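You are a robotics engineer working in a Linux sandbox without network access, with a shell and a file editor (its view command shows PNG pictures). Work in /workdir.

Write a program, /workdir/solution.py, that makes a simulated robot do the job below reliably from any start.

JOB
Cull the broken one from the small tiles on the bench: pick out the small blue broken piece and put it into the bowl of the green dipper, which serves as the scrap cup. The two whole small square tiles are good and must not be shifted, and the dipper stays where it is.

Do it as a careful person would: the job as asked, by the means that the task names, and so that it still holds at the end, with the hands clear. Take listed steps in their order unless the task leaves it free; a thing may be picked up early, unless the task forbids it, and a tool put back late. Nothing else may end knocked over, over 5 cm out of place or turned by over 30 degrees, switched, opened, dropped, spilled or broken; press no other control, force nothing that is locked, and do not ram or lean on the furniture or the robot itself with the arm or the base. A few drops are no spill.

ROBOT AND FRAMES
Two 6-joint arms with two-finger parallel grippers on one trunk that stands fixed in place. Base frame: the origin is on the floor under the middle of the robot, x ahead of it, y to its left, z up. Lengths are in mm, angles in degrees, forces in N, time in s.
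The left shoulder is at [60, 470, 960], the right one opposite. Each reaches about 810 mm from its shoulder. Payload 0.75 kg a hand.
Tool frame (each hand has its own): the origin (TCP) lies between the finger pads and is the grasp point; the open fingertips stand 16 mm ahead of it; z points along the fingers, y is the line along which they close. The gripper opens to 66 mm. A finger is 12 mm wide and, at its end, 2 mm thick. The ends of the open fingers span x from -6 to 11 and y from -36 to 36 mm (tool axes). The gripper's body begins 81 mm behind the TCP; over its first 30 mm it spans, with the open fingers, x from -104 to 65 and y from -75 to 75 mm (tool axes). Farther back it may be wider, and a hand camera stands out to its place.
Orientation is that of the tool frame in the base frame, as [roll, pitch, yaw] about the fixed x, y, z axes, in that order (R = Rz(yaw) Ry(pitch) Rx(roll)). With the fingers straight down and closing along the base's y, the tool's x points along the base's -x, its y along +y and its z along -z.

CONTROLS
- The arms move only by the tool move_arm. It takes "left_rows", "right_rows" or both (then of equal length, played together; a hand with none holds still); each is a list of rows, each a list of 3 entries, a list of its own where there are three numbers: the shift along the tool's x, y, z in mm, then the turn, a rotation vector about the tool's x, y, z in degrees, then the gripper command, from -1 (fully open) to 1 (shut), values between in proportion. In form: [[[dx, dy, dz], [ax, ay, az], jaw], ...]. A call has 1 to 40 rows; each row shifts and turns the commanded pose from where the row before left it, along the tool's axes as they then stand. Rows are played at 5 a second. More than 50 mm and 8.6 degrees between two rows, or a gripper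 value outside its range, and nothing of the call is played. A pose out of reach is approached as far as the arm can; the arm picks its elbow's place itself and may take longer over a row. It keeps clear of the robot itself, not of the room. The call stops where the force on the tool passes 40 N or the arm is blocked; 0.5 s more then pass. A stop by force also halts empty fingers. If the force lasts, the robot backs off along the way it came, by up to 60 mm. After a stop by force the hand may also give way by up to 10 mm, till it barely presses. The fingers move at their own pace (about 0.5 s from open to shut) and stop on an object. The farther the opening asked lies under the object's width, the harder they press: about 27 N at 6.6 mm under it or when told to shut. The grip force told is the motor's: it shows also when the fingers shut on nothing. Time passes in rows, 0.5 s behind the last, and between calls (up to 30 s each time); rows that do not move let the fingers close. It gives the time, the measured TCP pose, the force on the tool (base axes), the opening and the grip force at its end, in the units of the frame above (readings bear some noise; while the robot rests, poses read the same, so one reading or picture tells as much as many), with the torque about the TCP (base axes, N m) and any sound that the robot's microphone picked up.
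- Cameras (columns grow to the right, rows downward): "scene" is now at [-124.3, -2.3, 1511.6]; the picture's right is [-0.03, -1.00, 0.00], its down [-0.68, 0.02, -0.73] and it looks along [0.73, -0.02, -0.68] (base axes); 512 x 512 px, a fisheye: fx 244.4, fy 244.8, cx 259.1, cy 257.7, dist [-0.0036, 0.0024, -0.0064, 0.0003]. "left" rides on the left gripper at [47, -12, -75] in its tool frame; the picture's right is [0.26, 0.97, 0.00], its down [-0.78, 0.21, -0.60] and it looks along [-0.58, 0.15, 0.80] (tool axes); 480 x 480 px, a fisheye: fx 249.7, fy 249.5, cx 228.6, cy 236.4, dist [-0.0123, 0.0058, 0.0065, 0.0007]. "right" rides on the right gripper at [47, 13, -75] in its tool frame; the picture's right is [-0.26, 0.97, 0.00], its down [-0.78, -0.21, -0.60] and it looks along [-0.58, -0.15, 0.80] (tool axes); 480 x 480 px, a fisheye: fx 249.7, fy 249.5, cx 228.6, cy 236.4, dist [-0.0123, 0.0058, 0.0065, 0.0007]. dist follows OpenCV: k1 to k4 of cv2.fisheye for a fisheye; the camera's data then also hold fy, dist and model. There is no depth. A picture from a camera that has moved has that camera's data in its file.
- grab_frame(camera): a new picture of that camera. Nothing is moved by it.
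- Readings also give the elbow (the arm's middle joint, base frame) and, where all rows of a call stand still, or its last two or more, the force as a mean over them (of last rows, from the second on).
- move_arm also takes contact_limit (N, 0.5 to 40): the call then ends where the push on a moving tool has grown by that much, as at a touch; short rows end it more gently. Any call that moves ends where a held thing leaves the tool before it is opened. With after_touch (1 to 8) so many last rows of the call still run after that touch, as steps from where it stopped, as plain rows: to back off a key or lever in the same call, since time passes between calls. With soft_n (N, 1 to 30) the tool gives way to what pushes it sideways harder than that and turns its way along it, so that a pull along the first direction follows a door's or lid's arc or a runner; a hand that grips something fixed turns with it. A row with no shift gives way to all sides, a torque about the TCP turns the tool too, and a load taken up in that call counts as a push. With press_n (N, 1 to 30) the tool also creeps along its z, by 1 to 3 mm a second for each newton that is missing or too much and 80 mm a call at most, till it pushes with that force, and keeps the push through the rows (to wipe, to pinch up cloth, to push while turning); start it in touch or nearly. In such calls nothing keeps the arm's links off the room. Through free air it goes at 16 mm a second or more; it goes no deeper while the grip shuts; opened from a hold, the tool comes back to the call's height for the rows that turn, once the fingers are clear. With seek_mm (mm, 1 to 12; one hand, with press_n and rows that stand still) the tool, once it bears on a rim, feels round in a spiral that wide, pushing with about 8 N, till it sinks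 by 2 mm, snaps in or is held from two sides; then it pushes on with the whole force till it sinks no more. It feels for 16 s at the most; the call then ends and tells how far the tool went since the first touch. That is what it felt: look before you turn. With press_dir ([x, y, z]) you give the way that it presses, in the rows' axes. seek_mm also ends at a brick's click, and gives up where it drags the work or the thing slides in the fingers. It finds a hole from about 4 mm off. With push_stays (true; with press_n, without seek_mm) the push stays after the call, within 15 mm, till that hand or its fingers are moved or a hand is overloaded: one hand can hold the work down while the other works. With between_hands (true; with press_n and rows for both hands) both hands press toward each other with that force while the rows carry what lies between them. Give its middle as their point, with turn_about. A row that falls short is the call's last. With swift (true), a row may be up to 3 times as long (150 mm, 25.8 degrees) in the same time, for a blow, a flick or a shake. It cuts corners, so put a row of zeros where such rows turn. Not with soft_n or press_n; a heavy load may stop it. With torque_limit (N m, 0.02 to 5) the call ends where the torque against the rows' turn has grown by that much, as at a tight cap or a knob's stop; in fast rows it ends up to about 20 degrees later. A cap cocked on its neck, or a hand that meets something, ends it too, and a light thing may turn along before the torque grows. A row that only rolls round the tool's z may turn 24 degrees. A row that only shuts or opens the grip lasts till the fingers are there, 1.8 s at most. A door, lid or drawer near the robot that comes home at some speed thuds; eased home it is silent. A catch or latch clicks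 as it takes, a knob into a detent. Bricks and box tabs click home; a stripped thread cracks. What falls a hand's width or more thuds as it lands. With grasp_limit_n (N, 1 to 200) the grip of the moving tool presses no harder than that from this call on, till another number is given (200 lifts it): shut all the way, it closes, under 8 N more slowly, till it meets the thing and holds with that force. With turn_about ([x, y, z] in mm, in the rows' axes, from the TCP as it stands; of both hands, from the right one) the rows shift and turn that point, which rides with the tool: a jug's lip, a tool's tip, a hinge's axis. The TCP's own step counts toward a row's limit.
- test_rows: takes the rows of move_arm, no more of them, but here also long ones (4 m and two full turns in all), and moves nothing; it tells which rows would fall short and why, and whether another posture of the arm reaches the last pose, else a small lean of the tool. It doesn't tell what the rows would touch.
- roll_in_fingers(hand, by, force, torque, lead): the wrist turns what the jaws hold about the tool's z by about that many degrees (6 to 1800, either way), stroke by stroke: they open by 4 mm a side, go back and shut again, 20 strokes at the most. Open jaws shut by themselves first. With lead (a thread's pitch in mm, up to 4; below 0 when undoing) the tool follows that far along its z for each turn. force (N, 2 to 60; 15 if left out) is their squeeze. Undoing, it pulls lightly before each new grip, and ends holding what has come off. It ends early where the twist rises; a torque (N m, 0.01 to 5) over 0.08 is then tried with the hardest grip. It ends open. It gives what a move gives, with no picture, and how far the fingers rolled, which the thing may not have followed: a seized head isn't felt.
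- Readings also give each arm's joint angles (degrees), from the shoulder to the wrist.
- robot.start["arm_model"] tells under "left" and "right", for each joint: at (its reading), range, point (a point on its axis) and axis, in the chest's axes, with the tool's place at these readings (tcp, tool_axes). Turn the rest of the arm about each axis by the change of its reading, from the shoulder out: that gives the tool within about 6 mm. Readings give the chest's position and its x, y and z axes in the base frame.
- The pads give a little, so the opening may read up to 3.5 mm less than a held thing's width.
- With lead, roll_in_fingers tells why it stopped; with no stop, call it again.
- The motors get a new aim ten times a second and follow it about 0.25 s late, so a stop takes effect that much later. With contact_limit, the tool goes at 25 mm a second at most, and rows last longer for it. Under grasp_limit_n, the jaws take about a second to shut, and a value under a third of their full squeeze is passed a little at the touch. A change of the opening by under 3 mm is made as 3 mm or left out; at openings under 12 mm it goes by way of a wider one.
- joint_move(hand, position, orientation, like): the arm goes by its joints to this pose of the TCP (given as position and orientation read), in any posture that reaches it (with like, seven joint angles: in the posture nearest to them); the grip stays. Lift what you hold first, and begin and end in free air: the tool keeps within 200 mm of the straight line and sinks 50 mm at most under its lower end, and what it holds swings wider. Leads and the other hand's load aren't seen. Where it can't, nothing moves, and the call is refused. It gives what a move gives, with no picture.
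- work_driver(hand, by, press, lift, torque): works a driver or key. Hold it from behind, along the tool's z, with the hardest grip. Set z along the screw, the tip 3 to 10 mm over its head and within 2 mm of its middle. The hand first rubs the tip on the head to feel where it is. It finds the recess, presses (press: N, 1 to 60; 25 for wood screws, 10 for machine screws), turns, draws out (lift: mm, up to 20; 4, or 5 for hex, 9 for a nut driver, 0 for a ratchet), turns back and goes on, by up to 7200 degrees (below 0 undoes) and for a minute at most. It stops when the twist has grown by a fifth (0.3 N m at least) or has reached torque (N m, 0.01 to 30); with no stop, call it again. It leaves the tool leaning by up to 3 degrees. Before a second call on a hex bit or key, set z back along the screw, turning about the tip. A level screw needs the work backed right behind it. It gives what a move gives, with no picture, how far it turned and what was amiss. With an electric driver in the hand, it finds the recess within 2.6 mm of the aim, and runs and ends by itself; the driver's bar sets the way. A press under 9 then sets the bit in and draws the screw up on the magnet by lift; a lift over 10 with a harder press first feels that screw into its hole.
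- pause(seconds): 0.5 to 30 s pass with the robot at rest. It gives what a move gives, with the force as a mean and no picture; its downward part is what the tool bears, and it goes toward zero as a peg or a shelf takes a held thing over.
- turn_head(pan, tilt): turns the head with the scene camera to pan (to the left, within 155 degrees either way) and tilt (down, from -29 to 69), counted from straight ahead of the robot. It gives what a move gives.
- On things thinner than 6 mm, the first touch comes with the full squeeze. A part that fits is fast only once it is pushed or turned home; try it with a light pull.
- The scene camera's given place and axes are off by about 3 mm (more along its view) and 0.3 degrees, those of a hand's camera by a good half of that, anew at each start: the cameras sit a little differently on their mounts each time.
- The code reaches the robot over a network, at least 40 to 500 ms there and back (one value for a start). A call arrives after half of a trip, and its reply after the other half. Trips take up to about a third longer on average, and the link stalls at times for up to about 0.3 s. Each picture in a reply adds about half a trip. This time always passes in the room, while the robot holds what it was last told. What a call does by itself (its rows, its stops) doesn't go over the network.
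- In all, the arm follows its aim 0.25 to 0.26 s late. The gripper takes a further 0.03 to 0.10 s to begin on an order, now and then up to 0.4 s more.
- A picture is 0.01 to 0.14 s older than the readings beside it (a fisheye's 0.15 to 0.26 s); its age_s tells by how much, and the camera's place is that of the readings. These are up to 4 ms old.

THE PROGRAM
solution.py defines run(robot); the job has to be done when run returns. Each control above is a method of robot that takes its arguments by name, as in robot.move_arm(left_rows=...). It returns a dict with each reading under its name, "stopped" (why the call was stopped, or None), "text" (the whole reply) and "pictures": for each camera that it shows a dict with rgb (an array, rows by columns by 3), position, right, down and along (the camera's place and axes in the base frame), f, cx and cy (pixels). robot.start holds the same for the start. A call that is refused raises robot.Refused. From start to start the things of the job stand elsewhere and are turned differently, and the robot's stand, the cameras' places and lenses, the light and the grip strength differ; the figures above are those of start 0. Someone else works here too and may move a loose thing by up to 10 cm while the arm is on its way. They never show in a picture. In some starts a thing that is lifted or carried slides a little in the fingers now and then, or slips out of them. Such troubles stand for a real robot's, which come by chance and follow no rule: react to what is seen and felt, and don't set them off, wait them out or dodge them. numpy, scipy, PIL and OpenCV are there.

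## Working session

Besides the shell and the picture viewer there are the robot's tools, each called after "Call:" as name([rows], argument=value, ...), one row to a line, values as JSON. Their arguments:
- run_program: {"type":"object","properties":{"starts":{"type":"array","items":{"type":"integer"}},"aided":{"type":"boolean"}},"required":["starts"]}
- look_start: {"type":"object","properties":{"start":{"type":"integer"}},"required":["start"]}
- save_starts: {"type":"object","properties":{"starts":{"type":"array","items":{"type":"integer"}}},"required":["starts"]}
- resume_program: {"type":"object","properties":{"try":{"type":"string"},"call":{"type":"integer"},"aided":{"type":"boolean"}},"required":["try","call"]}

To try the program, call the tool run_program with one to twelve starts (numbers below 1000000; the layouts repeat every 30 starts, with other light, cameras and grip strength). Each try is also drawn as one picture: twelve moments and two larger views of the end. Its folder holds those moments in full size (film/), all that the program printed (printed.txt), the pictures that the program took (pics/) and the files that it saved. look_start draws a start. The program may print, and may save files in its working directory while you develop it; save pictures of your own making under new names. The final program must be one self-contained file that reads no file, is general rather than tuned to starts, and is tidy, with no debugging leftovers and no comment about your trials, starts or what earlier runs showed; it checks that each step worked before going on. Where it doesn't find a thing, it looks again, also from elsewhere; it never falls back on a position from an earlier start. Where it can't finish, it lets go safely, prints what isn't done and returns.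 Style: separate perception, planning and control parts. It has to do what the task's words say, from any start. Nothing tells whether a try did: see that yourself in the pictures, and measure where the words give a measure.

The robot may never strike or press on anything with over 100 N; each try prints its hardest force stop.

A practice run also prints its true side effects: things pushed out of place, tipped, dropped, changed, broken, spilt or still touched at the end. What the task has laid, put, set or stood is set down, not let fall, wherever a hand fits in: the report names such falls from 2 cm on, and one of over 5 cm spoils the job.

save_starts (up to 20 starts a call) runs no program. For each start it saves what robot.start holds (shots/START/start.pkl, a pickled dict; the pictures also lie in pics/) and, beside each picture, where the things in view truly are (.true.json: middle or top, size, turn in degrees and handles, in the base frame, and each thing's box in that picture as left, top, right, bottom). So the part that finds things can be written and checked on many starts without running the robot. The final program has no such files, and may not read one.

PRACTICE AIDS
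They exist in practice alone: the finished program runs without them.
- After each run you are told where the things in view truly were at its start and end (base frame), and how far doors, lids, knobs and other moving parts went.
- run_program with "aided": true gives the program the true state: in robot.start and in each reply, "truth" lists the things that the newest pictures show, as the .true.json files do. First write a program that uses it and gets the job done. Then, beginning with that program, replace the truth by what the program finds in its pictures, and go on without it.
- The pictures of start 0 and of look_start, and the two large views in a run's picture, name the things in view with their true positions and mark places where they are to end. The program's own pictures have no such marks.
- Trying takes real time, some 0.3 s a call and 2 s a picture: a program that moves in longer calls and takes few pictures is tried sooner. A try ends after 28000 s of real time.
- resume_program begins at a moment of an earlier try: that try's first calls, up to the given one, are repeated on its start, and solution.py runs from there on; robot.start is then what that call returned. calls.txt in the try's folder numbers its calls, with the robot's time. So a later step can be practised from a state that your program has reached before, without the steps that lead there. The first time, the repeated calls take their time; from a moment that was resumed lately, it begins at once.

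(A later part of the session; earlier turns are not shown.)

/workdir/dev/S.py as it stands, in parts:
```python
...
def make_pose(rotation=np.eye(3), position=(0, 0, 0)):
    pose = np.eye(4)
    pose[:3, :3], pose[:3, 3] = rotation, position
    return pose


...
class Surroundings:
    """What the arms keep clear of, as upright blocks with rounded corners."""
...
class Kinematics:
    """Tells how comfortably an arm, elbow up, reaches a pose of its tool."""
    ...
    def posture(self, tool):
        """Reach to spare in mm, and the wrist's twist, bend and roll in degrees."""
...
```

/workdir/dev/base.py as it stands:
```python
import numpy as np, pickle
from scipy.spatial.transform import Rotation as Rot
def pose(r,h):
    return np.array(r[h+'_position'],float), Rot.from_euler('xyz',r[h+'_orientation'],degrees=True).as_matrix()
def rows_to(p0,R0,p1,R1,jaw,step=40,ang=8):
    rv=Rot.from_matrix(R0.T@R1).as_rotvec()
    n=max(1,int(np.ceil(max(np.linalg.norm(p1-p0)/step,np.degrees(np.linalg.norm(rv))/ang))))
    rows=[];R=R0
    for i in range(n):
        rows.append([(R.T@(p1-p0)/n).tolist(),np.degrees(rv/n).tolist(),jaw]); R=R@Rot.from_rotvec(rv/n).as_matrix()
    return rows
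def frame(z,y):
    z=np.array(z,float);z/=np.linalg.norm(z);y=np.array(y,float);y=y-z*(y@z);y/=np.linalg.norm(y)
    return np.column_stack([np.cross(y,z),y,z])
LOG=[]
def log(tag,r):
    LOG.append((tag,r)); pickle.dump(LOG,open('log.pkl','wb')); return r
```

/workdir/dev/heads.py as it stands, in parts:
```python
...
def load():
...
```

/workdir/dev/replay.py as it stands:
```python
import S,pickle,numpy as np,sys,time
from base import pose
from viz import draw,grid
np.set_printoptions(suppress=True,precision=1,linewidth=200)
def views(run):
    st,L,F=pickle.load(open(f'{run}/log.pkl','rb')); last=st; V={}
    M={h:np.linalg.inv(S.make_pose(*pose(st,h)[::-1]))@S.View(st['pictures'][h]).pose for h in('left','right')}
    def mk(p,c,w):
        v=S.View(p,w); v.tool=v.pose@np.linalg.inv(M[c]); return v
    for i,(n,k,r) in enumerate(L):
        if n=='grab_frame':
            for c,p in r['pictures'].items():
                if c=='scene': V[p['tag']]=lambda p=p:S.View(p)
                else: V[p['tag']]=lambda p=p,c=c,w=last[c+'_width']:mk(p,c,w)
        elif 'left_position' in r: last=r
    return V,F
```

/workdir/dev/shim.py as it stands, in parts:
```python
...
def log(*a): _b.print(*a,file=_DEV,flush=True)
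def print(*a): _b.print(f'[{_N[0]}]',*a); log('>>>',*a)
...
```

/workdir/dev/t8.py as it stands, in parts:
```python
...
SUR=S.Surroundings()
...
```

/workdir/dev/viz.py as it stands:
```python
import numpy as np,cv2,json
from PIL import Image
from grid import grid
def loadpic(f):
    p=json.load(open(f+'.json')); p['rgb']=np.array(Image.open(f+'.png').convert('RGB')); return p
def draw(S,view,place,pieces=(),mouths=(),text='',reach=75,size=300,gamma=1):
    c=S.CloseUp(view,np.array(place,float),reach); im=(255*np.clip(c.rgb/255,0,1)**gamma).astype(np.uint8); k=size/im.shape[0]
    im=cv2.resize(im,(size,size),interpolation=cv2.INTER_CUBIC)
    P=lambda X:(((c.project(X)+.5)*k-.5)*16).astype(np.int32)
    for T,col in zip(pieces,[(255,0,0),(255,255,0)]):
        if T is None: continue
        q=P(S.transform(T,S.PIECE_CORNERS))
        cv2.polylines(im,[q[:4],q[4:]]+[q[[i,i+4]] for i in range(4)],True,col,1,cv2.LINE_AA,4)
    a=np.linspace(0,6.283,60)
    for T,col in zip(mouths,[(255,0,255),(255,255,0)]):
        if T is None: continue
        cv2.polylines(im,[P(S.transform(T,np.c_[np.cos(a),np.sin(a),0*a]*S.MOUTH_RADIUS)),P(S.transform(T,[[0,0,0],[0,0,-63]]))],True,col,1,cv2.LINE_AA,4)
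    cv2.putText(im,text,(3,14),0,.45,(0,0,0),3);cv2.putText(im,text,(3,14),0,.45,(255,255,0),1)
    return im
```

Call:
run_program(starts=[83,84,85,86,88,89,90,91,93,147,163,168])

```text
start 83: the program ran to its end; ended at 184 s after 100 calls; force stops 1, the hardest at 40 N; side effects: none; picture: runs/014_start83/film.png
truly, at the start (base frame, mm): broken tile piece middle [553.0, -132.0, 891.0], turned -90.0 degrees; green dipper middle [567.0, 110.0, 871.0], turned -4.0 degrees; small diamond tile middle [550.0, -130.0, 874.0], turned -90.0 degrees; small flower tile middle [550.0, -130.0, 858.0], turned -90.0 degrees; stirring stick middle [660.0, -196.0, 1006.0], turned -115.0 degrees; ladle middle [531.0, 382.0, 973.0], turned 99.0 degrees
truly, at the end (base frame, mm): broken tile piece middle [534.0, 107.0, 876.0], turned 126.0 degrees; green dipper middle [567.0, 109.0, 871.0], turned -1.0 degrees; ladle middle [531.0, 382.0, 973.0], turned 99.0 degrees; small diamond tile middle [550.0, -130.0, 874.0], turned -90.0 degrees; stirring stick middle [660.0, -196.0, 1006.0], turned -115.0 degrees; slurry basin middle [583.0, 447.0, 959.0], turned -90.0 degrees; small flower tile middle [550.0, -130.0, 858.0], turned -90.0 degrees
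[43] Setback: the right arm was stopped: stopped in row 8 (right hand): the force on the tool passed its limit at 40 N (the readings are from after the stop); the commanded pose is now the measured one.
[100] The broken piece lies in the dipper's bowl.

start 84: the program ran to its end; ended at 136 s after 79 calls; force stops 0; side effects: none; picture: runs/014_start84/film.png
truly, at the start (base frame, mm): broken tile piece middle [503.0, -133.0, 891.0], turned -90.0 degrees; green dipper middle [528.0, 81.0, 871.0], turned 59.0 degrees; small diamond tile middle [500.0, -130.0, 874.0], turned -90.0 degrees; small flower tile middle [500.0, -130.0, 858.0], turned -90.0 degrees; stirring stick middle [610.0, -197.0, 1006.0], turned -115.0 degrees; ladle middle [481.0, 381.0, 973.0], turned 99.0 degrees
truly, at the end (base frame, mm): broken tile piece middle [518.0, 43.0, 877.0], turned -178.0 degrees; green dipper middle [527.0, 78.0, 871.0], turned 63.0 degrees; ladle middle [481.0, 381.0, 973.0], turned 99.0 degrees; stirring stick middle [610.0, -197.0, 1006.0], turned -115.0 degrees; small diamond tile middle [500.0, -130.0, 874.0], turned -90.0 degrees; slurry basin middle [533.0, 447.0, 959.0], turned -90.0 degrees; small flower tile middle [500.0, -130.0, 858.0], turned -90.0 degrees; wooden lath middle [535.0, -490.0, 858.0], turned -102.0 degrees; grey rag middle [699.0, -264.0, 1017.0], turned -120.0 degrees
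[79] The broken piece lies in the dipper's bowl.

start 85: the program ran to its end; ended at 161 s after 92 calls; force stops 0; side effects: none; picture: runs/014_start85/film.png
truly, at the start (base frame, mm): broken tile piece middle [553.0, -132.0, 891.0], turned -90.0 degrees; green dipper middle [531.0, 13.0, 865.0], turned -177.0 degrees; small diamond tile middle [550.0, -130.0, 874.0], turned -90.0 degrees; small flower tile middle [550.0, -130.0, 858.0], turned -90.0 degrees; stirring stick middle [660.0, -196.0, 1006.0], turned -115.0 degrees; ladle middle [531.0, 382.0, 973.0], turned 99.0 degrees
truly, at the end (base frame, mm): broken tile piece middle [576.0, 10.0, 883.0], turned 78.0 degrees; green dipper middle [531.0, 13.0, 866.0], turned -178.0 degrees; ladle middle [531.0, 382.0, 973.0], turned 99.0 degrees; small diamond tile middle [550.0, -130.0, 874.0], turned -90.0 degrees; stirring stick middle [660.0, -196.0, 1006.0], turned -115.0 degrees; slurry basin middle [583.0, 447.0, 959.0], turned -90.0 degrees; small flower tile middle [550.0, -130.0, 858.0], turned -90.0 degrees
[92] The broken piece lies in the dipper's bowl.

start 86: the program ran to its end; ended at 146 s after 81 calls; force stops 0; side effects: none; picture: runs/014_start86/film.png
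truly, at the start (base frame, mm): broken tile piece middle [503.0, -132.0, 891.0], turned -90.0 degrees; green dipper middle [483.0, 103.0, 871.0], turned -90.0 degrees; small diamond tile middle [500.0, -130.0, 874.0], turned -90.0 degrees; small flower tile middle [500.0, -130.0, 858.0], turned -90.0 degrees; stirring stick middle [610.0, -196.0, 1006.0], turned -115.0 degrees; ladle middle [481.0, 382.0, 973.0], turned 99.0 degrees; slurry basin middle [533.0, 447.0, 959.0], turned -90.0 degrees
truly, at the end (base frame, mm): broken tile piece middle [488.0, 138.0, 877.0], turned 147.0 degrees; green dipper middle [482.0, 105.0, 871.0], turned -89.0 degrees; ladle middle [481.0, 382.0, 973.0], turned 99.0 degrees; stirring stick middle [610.0, -196.0, 1006.0], turned -115.0 degrees; slurry basin middle [533.0, 447.0, 959.0], turned -90.0 degrees; small diamond tile middle [500.0, -130.0, 874.0], turned -90.0 degrees; small flower tile middle [500.0, -130.0, 858.0], turned -90.0 degrees; wooden lath middle [535.0, -490.0, 858.0], turned -102.0 degrees; grey rag middle [699.0, -263.0, 1017.0], turned -120.0 degrees
[81] The broken piece lies in the dipper's bowl.

start 88: the program ran to its end; ended at 179 s after 86 calls; force stops 0; side effects: none; picture: runs/014_start88/film.png
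truly, at the start (base frame, mm): broken tile piece middle [553.0, -132.0, 891.0], turned -90.0 degrees; green dipper middle [555.0, 30.0, 871.0], turned -132.0 degrees; small diamond tile middle [550.0, -130.0, 874.0], turned -90.0 degrees; small flower tile middle [550.0, -130.0, 858.0], turned -90.0 degrees; stirring stick middle [660.0, -196.0, 1006.0], turned -115.0 degrees; ladle middle [531.0, 382.0, 973.0], turned 99.0 degrees
truly, at the end (base frame, mm): broken tile piece middle [581.0, 62.0, 877.0], turned 94.0 degrees; green dipper middle [554.0, 39.0, 871.0], turned -131.0 degrees; ladle middle [531.0, 382.0, 973.0], turned 99.0 degrees; small diamond tile middle [550.0, -130.0, 874.0], turned -90.0 degrees; slurry basin middle [583.0, 447.0, 959.0], turned -90.0 degrees; stirring stick middle [660.0, -196.0, 1006.0], turned -115.0 degrees; small flower tile middle [550.0, -130.0, 858.0], turned -90.0 degrees
[86] The broken piece lies in the dipper's bowl.

start 89: the program ran to its end; ended at 138 s after 80 calls; force stops 0; side effects: none; picture: runs/014_start89/film.png
truly, at the start (base frame, mm): broken tile piece middle [453.0, -133.0, 891.0], turned -90.0 degrees; green dipper middle [462.0, 98.0, 871.0], turned 54.0 degrees; stirring stick middle [560.0, -197.0, 1006.0], turned -115.0 degrees; small diamond tile middle [450.0, -130.0, 874.0], turned -90.0 degrees; small flower tile middle [450.0, -130.0, 858.0], turned -90.0 degrees; grey rag middle [649.0, -264.0, 1017.0], turned -120.0 degrees; ladle middle [431.0, 382.0, 973.0], turned 99.0 degrees; round wooden lid middle [700.0, -170.0, 986.0], turned -90.0 degrees; wooden lath middle [485.0, -490.0, 858.0], turned -102.0 degrees; rusty corner iron middle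 [708.0, -45.0, 1016.0], turned -78.0 degrees
truly, at the end (base frame, mm): broken tile piece middle [446.0, 64.0, 876.0], turned -179.0 degrees; green dipper middle [461.0, 95.0, 871.0], turned 56.0 degrees; ladle middle [431.0, 382.0, 973.0], turned 99.0 degrees; stirring stick middle [560.0, -197.0, 1006.0], turned -115.0 degrees; slurry basin middle [483.0, 447.0, 959.0], turned -90.0 degrees; small diamond tile middle [450.0, -130.0, 874.0], turned -90.0 degrees; small flower tile middle [450.0, -130.0, 858.0], turned -90.0 degrees; grey rag middle [649.0, -264.0, 1017.0], turned -120.0 degrees; wooden lath middle [485.0, -490.0, 858.0], turned -102.0 degrees
[80] The broken piece lies in the dipper's bowl.

start 90: the program ran to its end; ended at 184 s after 100 calls; force stops 0; side effects: none; picture: runs/014_start90/film.png
truly, at the start (base frame, mm): broken tile piece middle [503.0, -132.0, 891.0], turned -90.0 degrees; green dipper middle [552.0, 17.0, 871.0], turned -95.0 degrees; small diamond tile middle [500.0, -130.0, 874.0], turned -90.0 degrees; small flower tile middle [500.0, -130.0, 858.0], turned -90.0 degrees; stirring stick middle [610.0, -196.0, 1006.0], turned -115.0 degrees; ladle middle [481.0, 382.0, 973.0], turned 99.0 degrees; grey rag middle [699.0, -263.0, 1017.0], turned -120.0 degrees; round wooden lid middle [750.0, -170.0, 986.0], turned -90.0 degrees
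truly, at the end (base frame, mm): broken tile piece middle [560.0, 49.0, 876.0], turned 101.0 degrees; green dipper middle [553.0, 16.0, 871.0], turned -97.0 degrees; ladle middle [481.0, 382.0, 973.0], turned 99.0 degrees; stirring stick middle [610.0, -196.0, 1006.0], turned -115.0 degrees; small diamond tile middle [500.0, -130.0, 874.0], turned -90.0 degrees; slurry basin middle [533.0, 447.0, 959.0], turned -90.0 degrees; small flower tile middle [500.0, -130.0, 858.0], turned -90.0 degrees; grey rag middle [699.0, -263.0, 1017.0], turned -120.0 degrees; wooden lath middle [535.0, -490.0, 858.0], turned -102.0 degrees
[100] The broken piece lies in the dipper's bowl.

start 91: the program ran to its end; ended at 165 s after 82 calls; force stops 0; side effects: none; picture: runs/014_start91/film.png
truly, at the start (base frame, mm): broken tile piece middle [503.0, -132.0, 891.0], turned -90.0 degrees; green dipper middle [498.0, 71.0, 871.0], turned -113.0 degrees; small diamond tile middle [500.0, -130.0, 874.0], turned -90.0 degrees; small flower tile middle [500.0, -130.0, 858.0], turned -90.0 degrees; stirring stick middle [610.0, -196.0, 1006.0], turned -115.0 degrees; ladle middle [481.0, 382.0, 973.0], turned 99.0 degrees; grey rag middle [699.0, -263.0, 1017.0], turned -120.0 degrees; round wooden lid middle [750.0, -170.0, 986.0], turned -90.0 degrees
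truly, at the end (base frame, mm): broken tile piece middle [515.0, 106.0, 876.0], turned 126.0 degrees; green dipper middle [499.0, 76.0, 871.0], turned -111.0 degrees; ladle middle [481.0, 382.0, 973.0], turned 99.0 degrees; stirring stick middle [610.0, -196.0, 1006.0], turned -115.0 degrees; small diamond tile middle [500.0, -130.0, 874.0], turned -90.0 degrees; slurry basin middle [533.0, 447.0, 959.0], turned -90.0 degrees; small flower tile middle [500.0, -130.0, 858.0], turned -90.0 degrees; wooden lath middle [535.0, -490.0, 858.0], turned -102.0 degrees; grey rag middle [699.0, -263.0, 1017.0], turned -120.0 degrees
[82] The broken piece lies in the dipper's bowl.

start 93: the program ran to its end; ended at 202 s after 111 calls; force stops 0; side effects: none; picture: runs/014_start93/film.png
truly, at the start (base frame, mm): broken tile piece middle [553.0, -132.0, 891.0], turned -90.0 degrees; green dipper middle [568.0, 57.0, 871.0], turned 34.0 degrees; small diamond tile middle [550.0, -130.0, 874.0], turned -90.0 degrees; small flower tile middle [550.0, -130.0, 858.0], turned -90.0 degrees; stirring stick middle [660.0, -196.0, 1006.0], turned -115.0 degrees; ladle middle [531.0, 382.0, 973.0], turned 99.0 degrees
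truly, at the end (base frame, mm): broken tile piece middle [545.0, 36.0, 876.0], turned 170.0 degrees; green dipper middle [569.0, 56.0, 871.0], turned 36.0 degrees; ladle middle [531.0, 382.0, 973.0], turned 99.0 degrees; small diamond tile middle [550.0, -130.0, 874.0], turned -90.0 degrees; slurry basin middle [583.0, 447.0, 959.0], turned -90.0 degrees; stirring stick middle [660.0, -196.0, 1006.0], turned -115.0 degrees; small flower tile middle [550.0, -130.0, 858.0], turned -90.0 degrees
[111] The broken piece lies in the dipper's bowl.

start 147: the program ran to its end; ended at 175 s after 84 calls; force stops 0; side effects: none; picture: runs/014_start147/film.png
truly, at the start (base frame, mm): broken tile piece middle [503.0, -183.0, 891.0], turned -90.0 degrees; green dipper middle [510.0, -30.0, 871.0], turned -79.0 degrees; small diamond tile middle [500.0, -180.0, 874.0], turned -90.0 degrees; small flower tile middle [500.0, -180.0, 858.0], turned -90.0 degrees; ladle middle [481.0, 331.0, 973.0], turned 99.0 degrees; stirring stick middle [610.0, -247.0, 1006.0], turned -115.0 degrees; slurry basin middle [533.0, 397.0, 959.0], turned -90.0 degrees
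truly, at the end (base frame, mm): broken tile piece middle [510.0, -7.0, 895.0], turned -49.0 degrees; green dipper middle [513.0, -35.0, 871.0], turned -74.0 degrees; ladle middle [481.0, 331.0, 973.0], turned 99.0 degrees; small diamond tile middle [500.0, -180.0, 874.0], turned -90.0 degrees; stirring stick middle [610.0, -247.0, 1006.0], turned -115.0 degrees; slurry basin middle [533.0, 397.0, 959.0], turned -90.0 degrees; small flower tile middle [500.0, -180.0, 858.0], turned -90.0 degrees; grey rag middle [699.0, -314.0, 1017.0], turned -120.0 degrees
[84] The broken piece lies in the dipper's bowl.

start 163: the program ran to its end; ended at 136 s after 81 calls; force stops 0; side effects: none; picture: runs/014_start163/film.png
truly, at the start (base frame, mm): broken tile piece middle [503.0, -182.0, 891.0], turned -90.0 degrees; green dipper middle [501.0, 10.0, 871.0], turned -136.0 degrees; small diamond tile middle [500.0, -180.0, 874.0], turned -90.0 degrees; small flower tile middle [500.0, -180.0, 858.0], turned -90.0 degrees; stirring stick middle [610.0, -246.0, 1006.0], turned -115.0 degrees; ladle middle [481.0, 332.0, 973.0], turned 99.0 degrees; grey rag middle [699.0, -313.0, 1017.0], turned -120.0 degrees
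truly, at the end (base frame, mm): broken tile piece middle [535.0, 34.0, 877.0], turned 110.0 degrees; green dipper middle [504.0, 14.0, 871.0], turned -134.0 degrees; ladle middle [481.0, 332.0, 973.0], turned 99.0 degrees; small diamond tile middle [500.0, -180.0, 874.0], turned -90.0 degrees; slurry basin middle [533.0, 397.0, 959.0], turned -90.0 degrees; stirring stick middle [610.0, -246.0, 1006.0], turned -115.0 degrees; small flower tile middle [500.0, -180.0, 858.0], turned -90.0 degrees; grey rag middle [699.0, -313.0, 1017.0], turned -120.0 degrees
[81] The broken piece lies in the dipper's bowl.

start 168: the program ran to its end; ended at 178 s after 92 calls; force stops 0; side effects: none; picture: runs/014_start168/film.png
truly, at the start (base frame, mm): broken tile piece middle [503.0, -133.0, 891.0], turned -90.0 degrees; green dipper middle [485.0, 55.0, 871.0], turned 110.0 degrees; small diamond tile middle [500.0, -130.0, 874.0], turned -90.0 degrees; small flower tile middle [500.0, -130.0, 858.0], turned -90.0 degrees; stirring stick middle [610.0, -197.0, 1006.0], turned -115.0 degrees; ladle middle [481.0, 381.0, 973.0], turned 99.0 degrees; grey rag middle [699.0, -264.0, 1017.0], turned -120.0 degrees; wooden lath middle [535.0, -490.0, 858.0], turned -102.0 degrees
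truly, at the end (base frame, mm): broken tile piece middle [493.0, 24.0, 876.0], turned -53.0 degrees; green dipper middle [484.0, 56.0, 871.0], turned 110.0 degrees; ladle middle [481.0, 381.0, 973.0], turned 99.0 degrees; stirring stick middle [610.0, -197.0, 1006.0], turned -115.0 degrees; small diamond tile middle [500.0, -130.0, 874.0], turned -90.0 degrees; slurry basin middle [533.0, 447.0, 959.0], turned -90.0 degrees; small flower tile middle [500.0, -130.0, 858.0], turned -90.0 degrees; wooden lath middle [535.0, -490.0, 858.0], turned -102.0 degrees; grey rag middle [699.0, -264.0, 1017.0], turned -120.0 degrees
[92] The broken piece lies in the dipper's bowl.
```

```bash
cd /workdir/dev; sed -n 1,75p ../runs/014_start83/dev.txt | cut -c1-210; grep -c 'gap 0 miss' ../runs/014*/dev.txt | tr '\n' ' '
```

```text
 1 t=2.5 right n=9 [281.1, -267.4, 1136.5] F [10.9, 11.1, 8.7] w 65.9 0.1 q [ 42  -9  86   0 104  42]   
 2 t=5.5 left n=12 [280.7, 268.0, 1138.4] F [9.0, -8.8, 7.7] w 65.9 0.1 q [ 42 -10  86   0 104  42]   
      peak 0.350
   [4s] spot_tiles [ 554. -122.  882.]
      green 0.468
   [6s] spot_bowl [534. 125. 920.]
 7 t=12.8 left n=16 [470.1, 66.5, 1038.7] F [-9.3, 10.7, -3.9] w 65.9 0.1 q [46 32 49 -3 79 10]   
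 9 t=16.2 left n=13 [558.0, 186.9, 1026.5] F [26.2, -14.5, 8.1] w 65.9 0.1 q [28 33 50  3 79 -8]   
        tilt 19 to 4
   [10l] find_bowl q=1.00 (array([535.1, 112.3, 918.8]), array([  1.2, -12.6,  -1.2])) [-1.4 18.8  0. ]
 11 t=30.7 left n=18 [282.8, 269.0, 1138.3] F [8.2, -5.6, 6.0] w 65.9 0.1 q [ 42 -10  86   0 104  42]   
      peak 0.207
   [13s] spot_piece [ 556. -116.  891.]
 14 t=37.1 right n=21 [538.3, -128.5, 967.7] F [18.5, 13.7, 6.8] w 65.9 0.0 q [ 36  40  48   0  78 -55]   
   [15r] find_resting_piece q=0.95 (array([ 545.6, -131.1,  881.9]), array([-10.4, -15.1,  -9.1])) 
 16 t=40.6 right n=3 [538.0, -128.9, 967.3] F [-3.4, -2.2, -3.8] w 60.0 0.1 q [ 36  40  48   0  78 -55]   
 17 t=42.6 right n=7 [550.3, -152.6, 950.6] F [-30.9, -16.4, -7.1] w 60.0 0.0 q [ 28  46  41  15  86 -67]   
 18 t=44.2 right n=4 [552.7, -153.1, 944.0] F [-17.3, -8.7, -1.8] w 60.0 0.1 q [ 28  48  38  15  87 -67]   
 19 t=45.5 right n=3 [553.5, -152.7, 943.2] F [10.5, 5.3, 6.8] w 60.0 0.1 q [ 28  48  39  15  87 -67]   
 20 t=46.7 right n=3 [553.1, -153.1, 942.3] F [-1.7, -1.7, 1.7] w 60.0 0.0 q [ 28  48  39  14  87 -67]   
   [21r] track_resting_piece q=0.89 (array([ 545.3, -129.5,  889. ]), array([-0.3,  1.5,  7.1])) [ 0.1 -2.5  0.6]
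      gap 45 miss [ 2.6 -2.1  7. ]
 22 t=49.0 right n=4 [549.9, -147.9, 932.0] F [10.3, 4.3, 5.7] w 60.0 0.1 q [ 28  48  41  14  85 -67]   
 23 t=50.2 right n=3 [549.8, -145.9, 929.9] F [-12.7, -8.0, 0.9] w 60.0 0.1 q [ 29  48  41  14  85 -66]   
   [24r] track_resting_piece q=0.83 (array([ 546.2, -129.8,  889.1]), array([ 0.9, -0.3,  0.1])) [-0.2 -0.2 -0.1]
      gap 25 miss [-1.4  1.2  1.2]
 25 t=52.9 right n=4 [552.5, -142.8, 921.2] F [3.5, 1.6, 5.6] w 60.0 0.1 q [ 29  49  41  14  83 -66]   
 26 t=54.1 right n=3 [550.2, -143.9, 911.9] F [-31.1, -17.9, -5.0] w 60.0 0.0 q [ 29  49  42  14  83 -66]   
 27 t=55.3 right n=3 [550.9, -143.0, 912.3] F [-4.4, -3.5, -0.8] w 60.0 0.0 q [ 29  49  42  14  83 -67]   
 28 t=56.5 right n=3 [550.8, -142.1, 911.8] F [23.8, 13.3, 4.1] w 60.0 0.1 q [ 29  49  42  14  82 -67]   
   [29r] track_resting_piece q=0.93 (array([ 547.1, -130.2,  889.2]), array([ 0.9, -0.4,  0.1])) [-0.   0.5  0. ]
      gap 12 miss [-0.4  1.   6.6]
 30 t=58.8 right n=3 [549.7, -142.9, 913.9] F [-9.2, -4.4, -5.8] w 60.0 0.0 q [ 29  49  41  14  83 -67]   
 31 t=60.0 right n=3 [553.0, -142.6, 923.7] F [-21.0, -10.5, -6.6] w 60.0 0.0 q [ 29  49  39  14  84 -67]   
 32 t=61.2 right n=3 [553.5, -142.3, 921.0] F [18.7, 11.0, 5.9] w 60.0 0.2 q [ 29  49  40  14  84 -67]   
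 33 t=62.5 right n=3 [553.1, -143.0, 922.1] F [-13.7, -6.9, -2.5] w 60.0 0.1 q [ 29  49  40  14  84 -67]   
   [34r] track_resting_piece q=0.95 (array([ 546.5, -130. ,  889.3]), array([-0.6,  0.2,  0.1])) [ 0.2 -0.3 -0.3]
      gap 12 miss [-2.2 -1.7 -3.7]
 35 t=64.8 right n=4 [555.3, -141.3, 920.7] F [6.9, 3.5, 6.6] w 60.0 0.0 q [ 29  49  40  14  83 -67]   
 36 t=66.2 right n=4 [555.1, -138.3, 911.6] F [7.2, 3.1, 7.2] w 60.0 0.0 q [ 29  50  41  14  82 -67]   
 37 t=67.4 right n=3 [554.6, -137.3, 908.5] F [6.7, 2.7, 7.1] w 60.0 0.0 q [ 29  50  41  14  81 -67]   
 38 t=68.7 right n=3 [554.3, -136.5, 906.1] F [6.0, 2.6, 6.2] w 60.0 0.1 q [ 29  50  42  14  81 -67]   
   [39r] track_resting_piece q=0.95 (array([ 547.5, -130.2,  888.9]), array([ 1. , -0.2, -0.4])) [ 0.1 -0.3 -0.2]
      gap 0 miss [-4.3 -2.5  1.2]
 40 t=70.8 right n=3 [553.9, -136.4, 905.2] F [13.9, 6.1, 10.5] w 42.2 32.9 q [ 29  50  42  14  81 -67]   
 41 t=72.7 right n=6 [543.0, -138.8, 950.5] F [-5.5, -4.1, -10.4] w 41.9 32.5 q [ 30  51  32  14  93 -64]   
   [42r] track_held_piece q=0.96 (array([ 536.7, -132.2,  933.4]), array([-1.5,  0.6, -0. ])) [ 0.4  1.9 -1.2]
 43 t=75.6 right n=16 [535.3, -129.2, 995.6] F [-9.9, -6.2, -2.0] w 41.9 32.2 q [ 30  45  35  18  90 -63] stopped in row 8 (right hand): the force on the tool passed its limit at 40 N (the readings are from aft
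>>> Setback: the right arm was stopped: stopped in row 8 (right hand): the force on the tool passed its limit at 40 N (the readings are from after the stop); the commanded pose is now the measured one.
 44 t=77.7 right n=7 [516.5, -140.1, 1032.2] F [-1.5, -1.2, -10.2] w 41.9 32.6 q [ 30  42  33  18  97 -60]   
      green 0.469
   [46s] spot_bowl [534. 125. 920.]
 47 t=84.2 right n=22 [422.7, 109.0, 1013.8] F [5.0, 7.8, 7.6] w 41.9 32.2 q [ 60  38  55 -12  38  15]   
 49 t=88.2 right n=16 [535.5, 11.4, 994.8] F [14.1, 13.3, 0.0] w 41.9 32.0 q [ 44  38  58   9  36 -12]   
        tilt 24 to 10
   [50r] find_bowl q=0.92 (array([533.9, 106.2, 914.3]), array([ -0.1, -18.5,  -5.7])) [-4.1 23.4  0. ]
   [51r] track_held_piece q=0.96 (array([539.1,  25.1, 985.5]), array([-1.2, -0.9,  0.1])) [ 0.9  0.1 -0.1]
 52 t=102.6 right n=13 [549.7, -24.0, 1020.3] F [-26.5, -15.1, -6.7] w 41.8 31.6 q [ 32  41  51  47  55 -78]   
 53 t=104.0 right n=4 [553.2, -21.7, 1011.7] F [5.6, 3.9, 6.3] w 41.8 31.8 q [ 32  42  52  49  54 -81]   
 54 t=105.3 right n=3 [552.9, -23.2, 1004.1] F [1.9, 0.9, 5.2] w 41.8 31.7 q [ 32  42  53  49  53 -82]   
   [55r] track_held_piece q=0.89 (array([549.9,  -7.4, 993.7]), array([0.1, 0.1, 0.2])) [-0.8  0.   0.1]
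 56 t=110.6 left n=19 [511.7, 49.8, 1082.9] F [-15.8, 12.4, -4.0] w 65.9 0.2 q [34 24 69 40 46 17]   
   [57l] track_piece q=0.88 (array([555. , -20. , 976.7]), array([  5.1, -12.5, -17.1])) [-1.4 -3.8 -0.6]
 58 t=113.0 left n=3 [513.1, 49.3, 1084.1] F [-4.5, 4.8, 1.2] w 52.0 0.0 q [34 24 69 40 45 17]   
 59 t=115.8 left n=11 [532.5, 38.3, 1027.7] F [2.1, -2.1, 5.0] w 52.0 0.1 q [34 30 70 47 40  8]   
 60 t=117.2 left n=3 [533.3, 44.0, 1019.3] F [5.1, -2.5, 5.1] w 52.0 0.0 q [34 30 71 47 40  8]   
 61 t=118.4 left n=3 [533.9, 45.6, 1017.4] F [-9.0, 6.6, -1.6] w 52.0 0.0 q [34 30 71 46 40  9]   
 62 t=119.7 left n=3 [533.8, 43.9, 1020.5] F [-10.1, 7.3, -3.0] w 52.0 0.0 q [34 30 71 46 40  8]   
   [63l] track_piece q=0.86 (array([545.2, -16.9, 979.3]), array([-9.8,  3.1,  2.6])) [ 2.7  1.9 -1.8]
      gap 60 miss [-6.8  6.1  7.1]
 64 t=122.7 left n=6 [532.3, 20.7, 1016.1] F [-15.8, 12.0, -1.4] w 52.0 0.2 q [36 33 67 45 39 11]   
 65 t=124.0 left n=3 [533.6, 20.2, 1013.4] F [-2.8, 3.5, 2.5] w 52.0 0.1 q [36 33 67 45 38 10]   
 66 t=125.2 left n=3 [534.3, 20.5, 1011.8] F [1.5, -0.4, 6.5] w 52.0 0.0 q [36 33 67 45 38 10]   
 67 t=126.4 left n=3 [532.9, 21.4, 1008.1] F [-5.9, 1.9, 1.7] w 52.0 0.2 q [36 33 68 45 38 11]   
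   [68l] track_piece q=0.72 (array([546. , -18.1, 978. ]), array([ 0.8, -1.2, -1.3])) [2.1 2.3 2.9]
../runs/014_start147/dev.txt:2 ../runs/014_start163/dev.txt:2 ../runs/014_start168/dev.txt:3 ../runs/014_start83/dev.txt:2 ../runs/014_start84/dev.txt:2 ../runs/014_start85/dev.txt:4 ../runs/014_start86/dev.txt:2 ../runs/014_start88/dev.txt:3 ../runs/014_start89/dev.txt:2 ../runs/014_start90/dev.txt:4 ../runs/014_start91/dev.txt:2 ../runs/014_start93/dev.txt:4 
```

View /workdir/runs/014_start147/film.png

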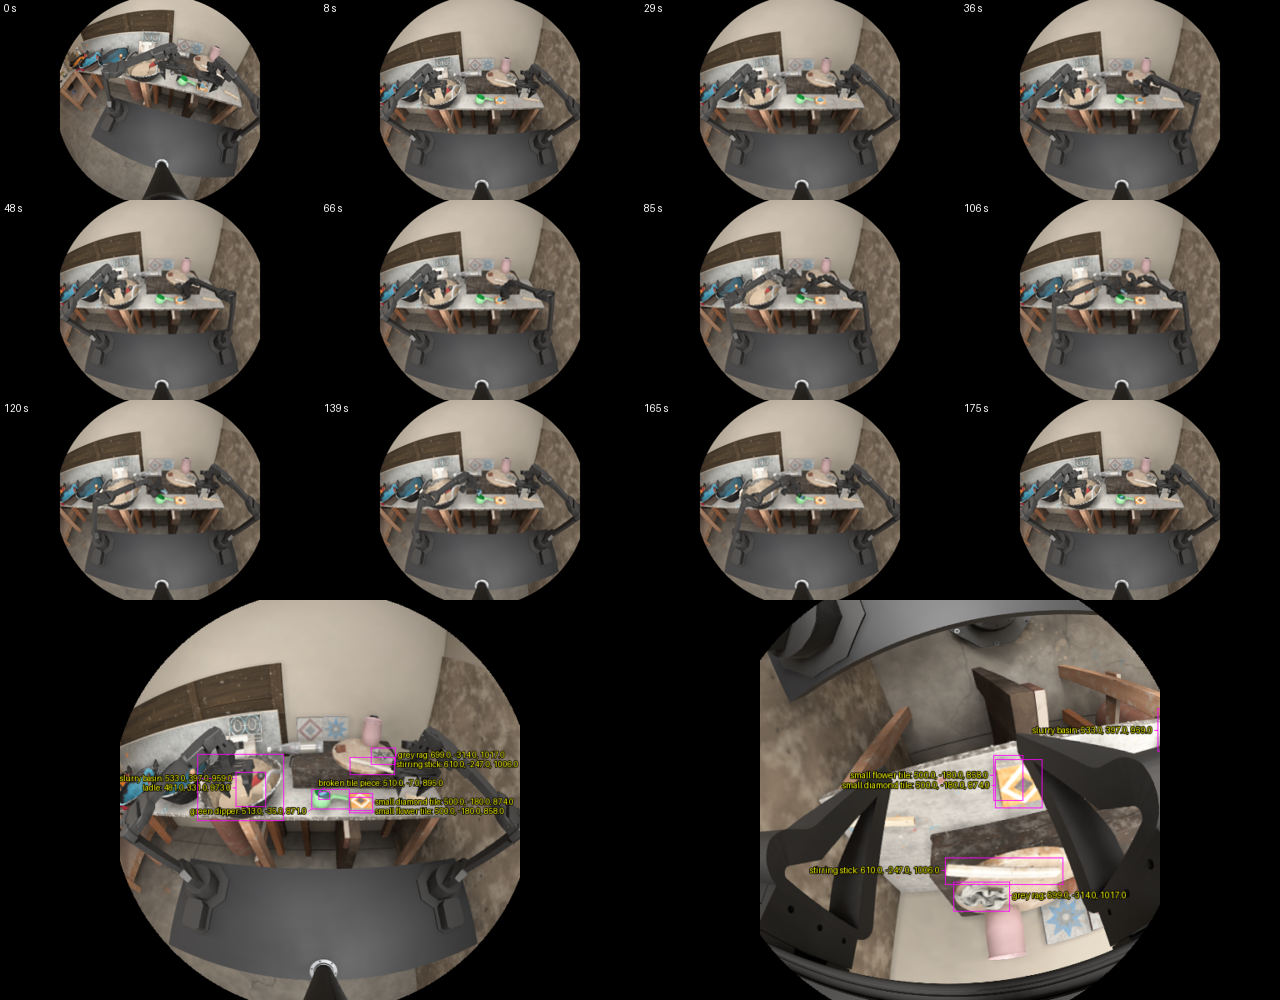

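```bash
cd /workdir/dev; cat > t46.py <<'E'
from replay import *
import glob
R=[]
for run in sorted(glob.glob('../runs/009*')+glob.glob('../runs/01*')):
    st,L,F=pickle.load(open(run+'/log.pkl','rb')); SUR=S.Surroundings()
    K={h:S.Kinematics(st['arm_model'][h],st['chest position'],SUR) for h in('left','right')}
    for i,(n,k,r) in enumerate(L):
        if n=='move_arm':
            for h in K:
                if h+'_rows' in k: R.append((K[h].posture(S.make_pose(*pose(r,h)[::-1]))[0],r[h+'_joint angles'][3],np.linalg.norm(r[h+'_force']),h=='left',int(run.split('start')[1]),i+1))
R=np.array(R)
for lo,hi in((0,15),(15,20),(20,25),(25,30),(30,35),(35,45),(45,60),(60,100)):
    X=R[(R[:,0]>=lo)&(R[:,0]<hi)]
    if len(X): print(lo,hi,len(X),'elbow',X[:,1].mean().round(),'F',np.sort(X[:,2])[-5:],'left',X[:,3].mean().round(2))
print(R[R[:,2]>36])
E
python3 t46.py; cat t39.py; tail -32 ../runs/014_start147/dev.txt | cut -c1-200
```

```text
0 15 37 elbow 32.0 F [27.9 28.5 32.7 34.5 35.1] left 0.0
15 20 61 elbow 40.0 F [35.5 35.8 36.1 36.3 38.2] left 0.66
20 25 283 elbow 43.0 F [37.1 37.8 38.  38.6 40.2] left 0.86
25 30 234 elbow 46.0 F [34.9 35.4 35.7 36.  36.2] left 0.79
30 35 120 elbow 49.0 F [32.8 33.  33.2 33.7 33.7] left 0.69
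35 45 201 elbow 53.0 F [31.9 32.4 32.6 32.6 33.4] left 0.43
45 60 253 elbow 60.0 F [27.4 28.4 29.1 31.  31.3] left 0.51
60 100 755 elbow 69.0 F [25.9 25.9 26.  26.9 27.4] left 0.45
[[ 24.3  43.6  37.8   1.   30.   78. ]
 [ 21.1  41.5  36.2   1.   30.   88. ]
 [ 18.8  39.8  36.1   1.   53.   55. ]
 [ 21.2  41.6  40.2   1.   62.   76. ]
 [ 20.7  41.2  38.6   1.   67.   56. ]
 [ 27.   45.3  36.2   1.   74.   64. ]
 [ 21.3  41.7  36.5   1.   75.   84. ]
 [ 24.9  44.3  36.2   1.   75.   88. ]
 [ 19.5  40.4  38.2   1.   79.   52. ]
 [ 23.3  43.1  37.1   1.   79.   54. ]
 [ 20.3  40.7  36.2   1.   80.   52. ]
 [ 20.5  41.1  38.    1.   81.  102. ]
 [ 21.3  41.5  36.5   1.  163.   61. ]
 [ 21.6  41.7  36.2   0.   83.   26. ]
 [ 19.9  40.5  36.3   1.   91.   59. ]]
from t8 import *
for s in range(30):
    B,O=bowl(s); P=O*(1,1,0)+(3,-3,891); out=[]
    for h in('right','left'):
        for look in range(3 if h=='right' else 1):
            c,T=S.plan_viewpoint(K[h],P,look); out.append(f'{h[0]}{look} c{c:.0f} z{T[2,3]:.0f} roll{po(h,T)[3]:.0f} {S.plan_route(K[h],K[h].parking_pose(),T,None) is not None}')
    c,ts=S.plan_bowl_views(K['left'],S.make_pose(position=B[:3,3]))
    print(s,*out,'V%.0f'%c,[S.plan_route(K['left'],a,b,None) is not None for a,b in((K['left'].parking_pose(),ts[0]),ts,(ts[1],K['left'].parking_pose()))])
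   [67l] find_bowl q=0.67 (array([506.7,   7.6, 915.7]), array([-1.4,  0.2,  4.6])) [ 1.9 -1.4 -0.9]
      plan 22.3 4.7 [  20.   -8.   68. -160.] [ 8. 12.]
      gap 70 miss [-2.4 -1.5  7.7]
 68 t=147.0 left n=5 [497.1, 24.7, 970.8] F [-21.0, 20.1, -5.8] w 17.3 19.9 q [ 43  44  42   8  72 160]   
 69 t=148.6 left n=4 [498.6, 21.7, 962.2] F [1.3, -0.7, 3.9] w 17.3 19.7 q [ 43  45  42   8  71 160]   
 70 t=149.9 left n=3 [496.8, 22.3, 953.8] F [-24.8, 22.6, -7.2] w 17.3 19.9 q [ 43  46  42   8  72 160]   
   [71l] track_held_piece q=1.00 (array([501.1,  12.9, 932.7]), array([-0.1,  0.1,  0.1])) [0.2 0.2 0.1]
        tilt 22 to -66
   [71l] find_bowl q=0.62 (array([506.6,   7.4, 915.9]), array([-0.1, -0.2,  0.2])) [ 1.2 -1.1 -0.6]
      plan 22.5 4.6 [  18.   -8.   70. -160.] [ 9. 10.]
      gap 45 miss [-2.4  2.   2.7]
 72 t=152.9 left n=5 [503.4, 16.3, 933.5] F [-23.9, 22.6, -6.3] w 17.3 19.9 q [ 43  49  39   8  72 160]   
   [73l] track_held_piece q=1.00 (array([507.9,   7.1, 913.2]), array([0.2, 0.3, 1. ])) [ 0.2 -0.1 -0.1]
        tilt 22 to -65
   [73l] find_bowl q=0.62 (array([506.6,   6.8, 915.7]), array([-0. , -0.5, -0.2])) [ 0.9 -1.  -0.5]
      plan 22.5 4.5 [  16.   -8.   70. -160.] [ 8. 10.]
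      gap 20 miss [-1.  -1.4 -1.4]
 74 t=156.0 left n=5 [506.5, 10.5, 915.1] F [-22.8, 22.4, -2.2] w 17.3 19.7 q [ 44  52  38   8  70 160]   
 75 t=157.5 left n=3 [506.1, 8.9, 915.2] F [-14.0, 14.9, 0.2] w 17.3 19.9 q [ 44  52  38   8  70 160]   
 76 t=158.8 left n=3 [506.6, 8.1, 914.9] F [-3.8, 4.6, 2.9] w 17.3 20.3 q [ 44  52  38   8  70 160]   
        tilt 23 to -61
   [77l] find_bowl q=0.62 (array([510. ,   1.8, 916.5]), array([ 3.3, -5. ,  0.8])) [0.7 0.8 0.1]
 78 t=161.1 left n=3 [506.3, 6.4, 912.0] F [9.3, -9.1, 6.0] w 25.4 0.0 q [ 44  52  38   8  70 160]   
 79 t=163.7 left n=9 [492.5, 28.1, 959.4] F [-1.3, 0.0, -8.4] w 25.4 0.1 q [ 43  46  39   8  77 160]   
 80 t=165.5 left n=3 [492.7, 28.3, 961.6] F [4.7, -4.7, -5.9] w 65.3 0.2 q [ 43  46  39   8  77 161]   
        tilt 23 to -67
   [81l] find_bowl q=1.00 (array([505.9,   1.5, 916.6]), array([-0.7, -5.3,  0.9])) [ 1.9 -1.2 -0.8]
      blue 695
 82 t=172.7 left n=29 [282.9, 269.2, 1137.2] F [10.4, -7.4, 5.9] w 65.3 0.1 q [ 42 -10  86   1 104  42]   
      peak 0.245
   [84s] spot_piece [536.  -6. 891.]
>>> The broken piece lies in the dipper's bowl.
```

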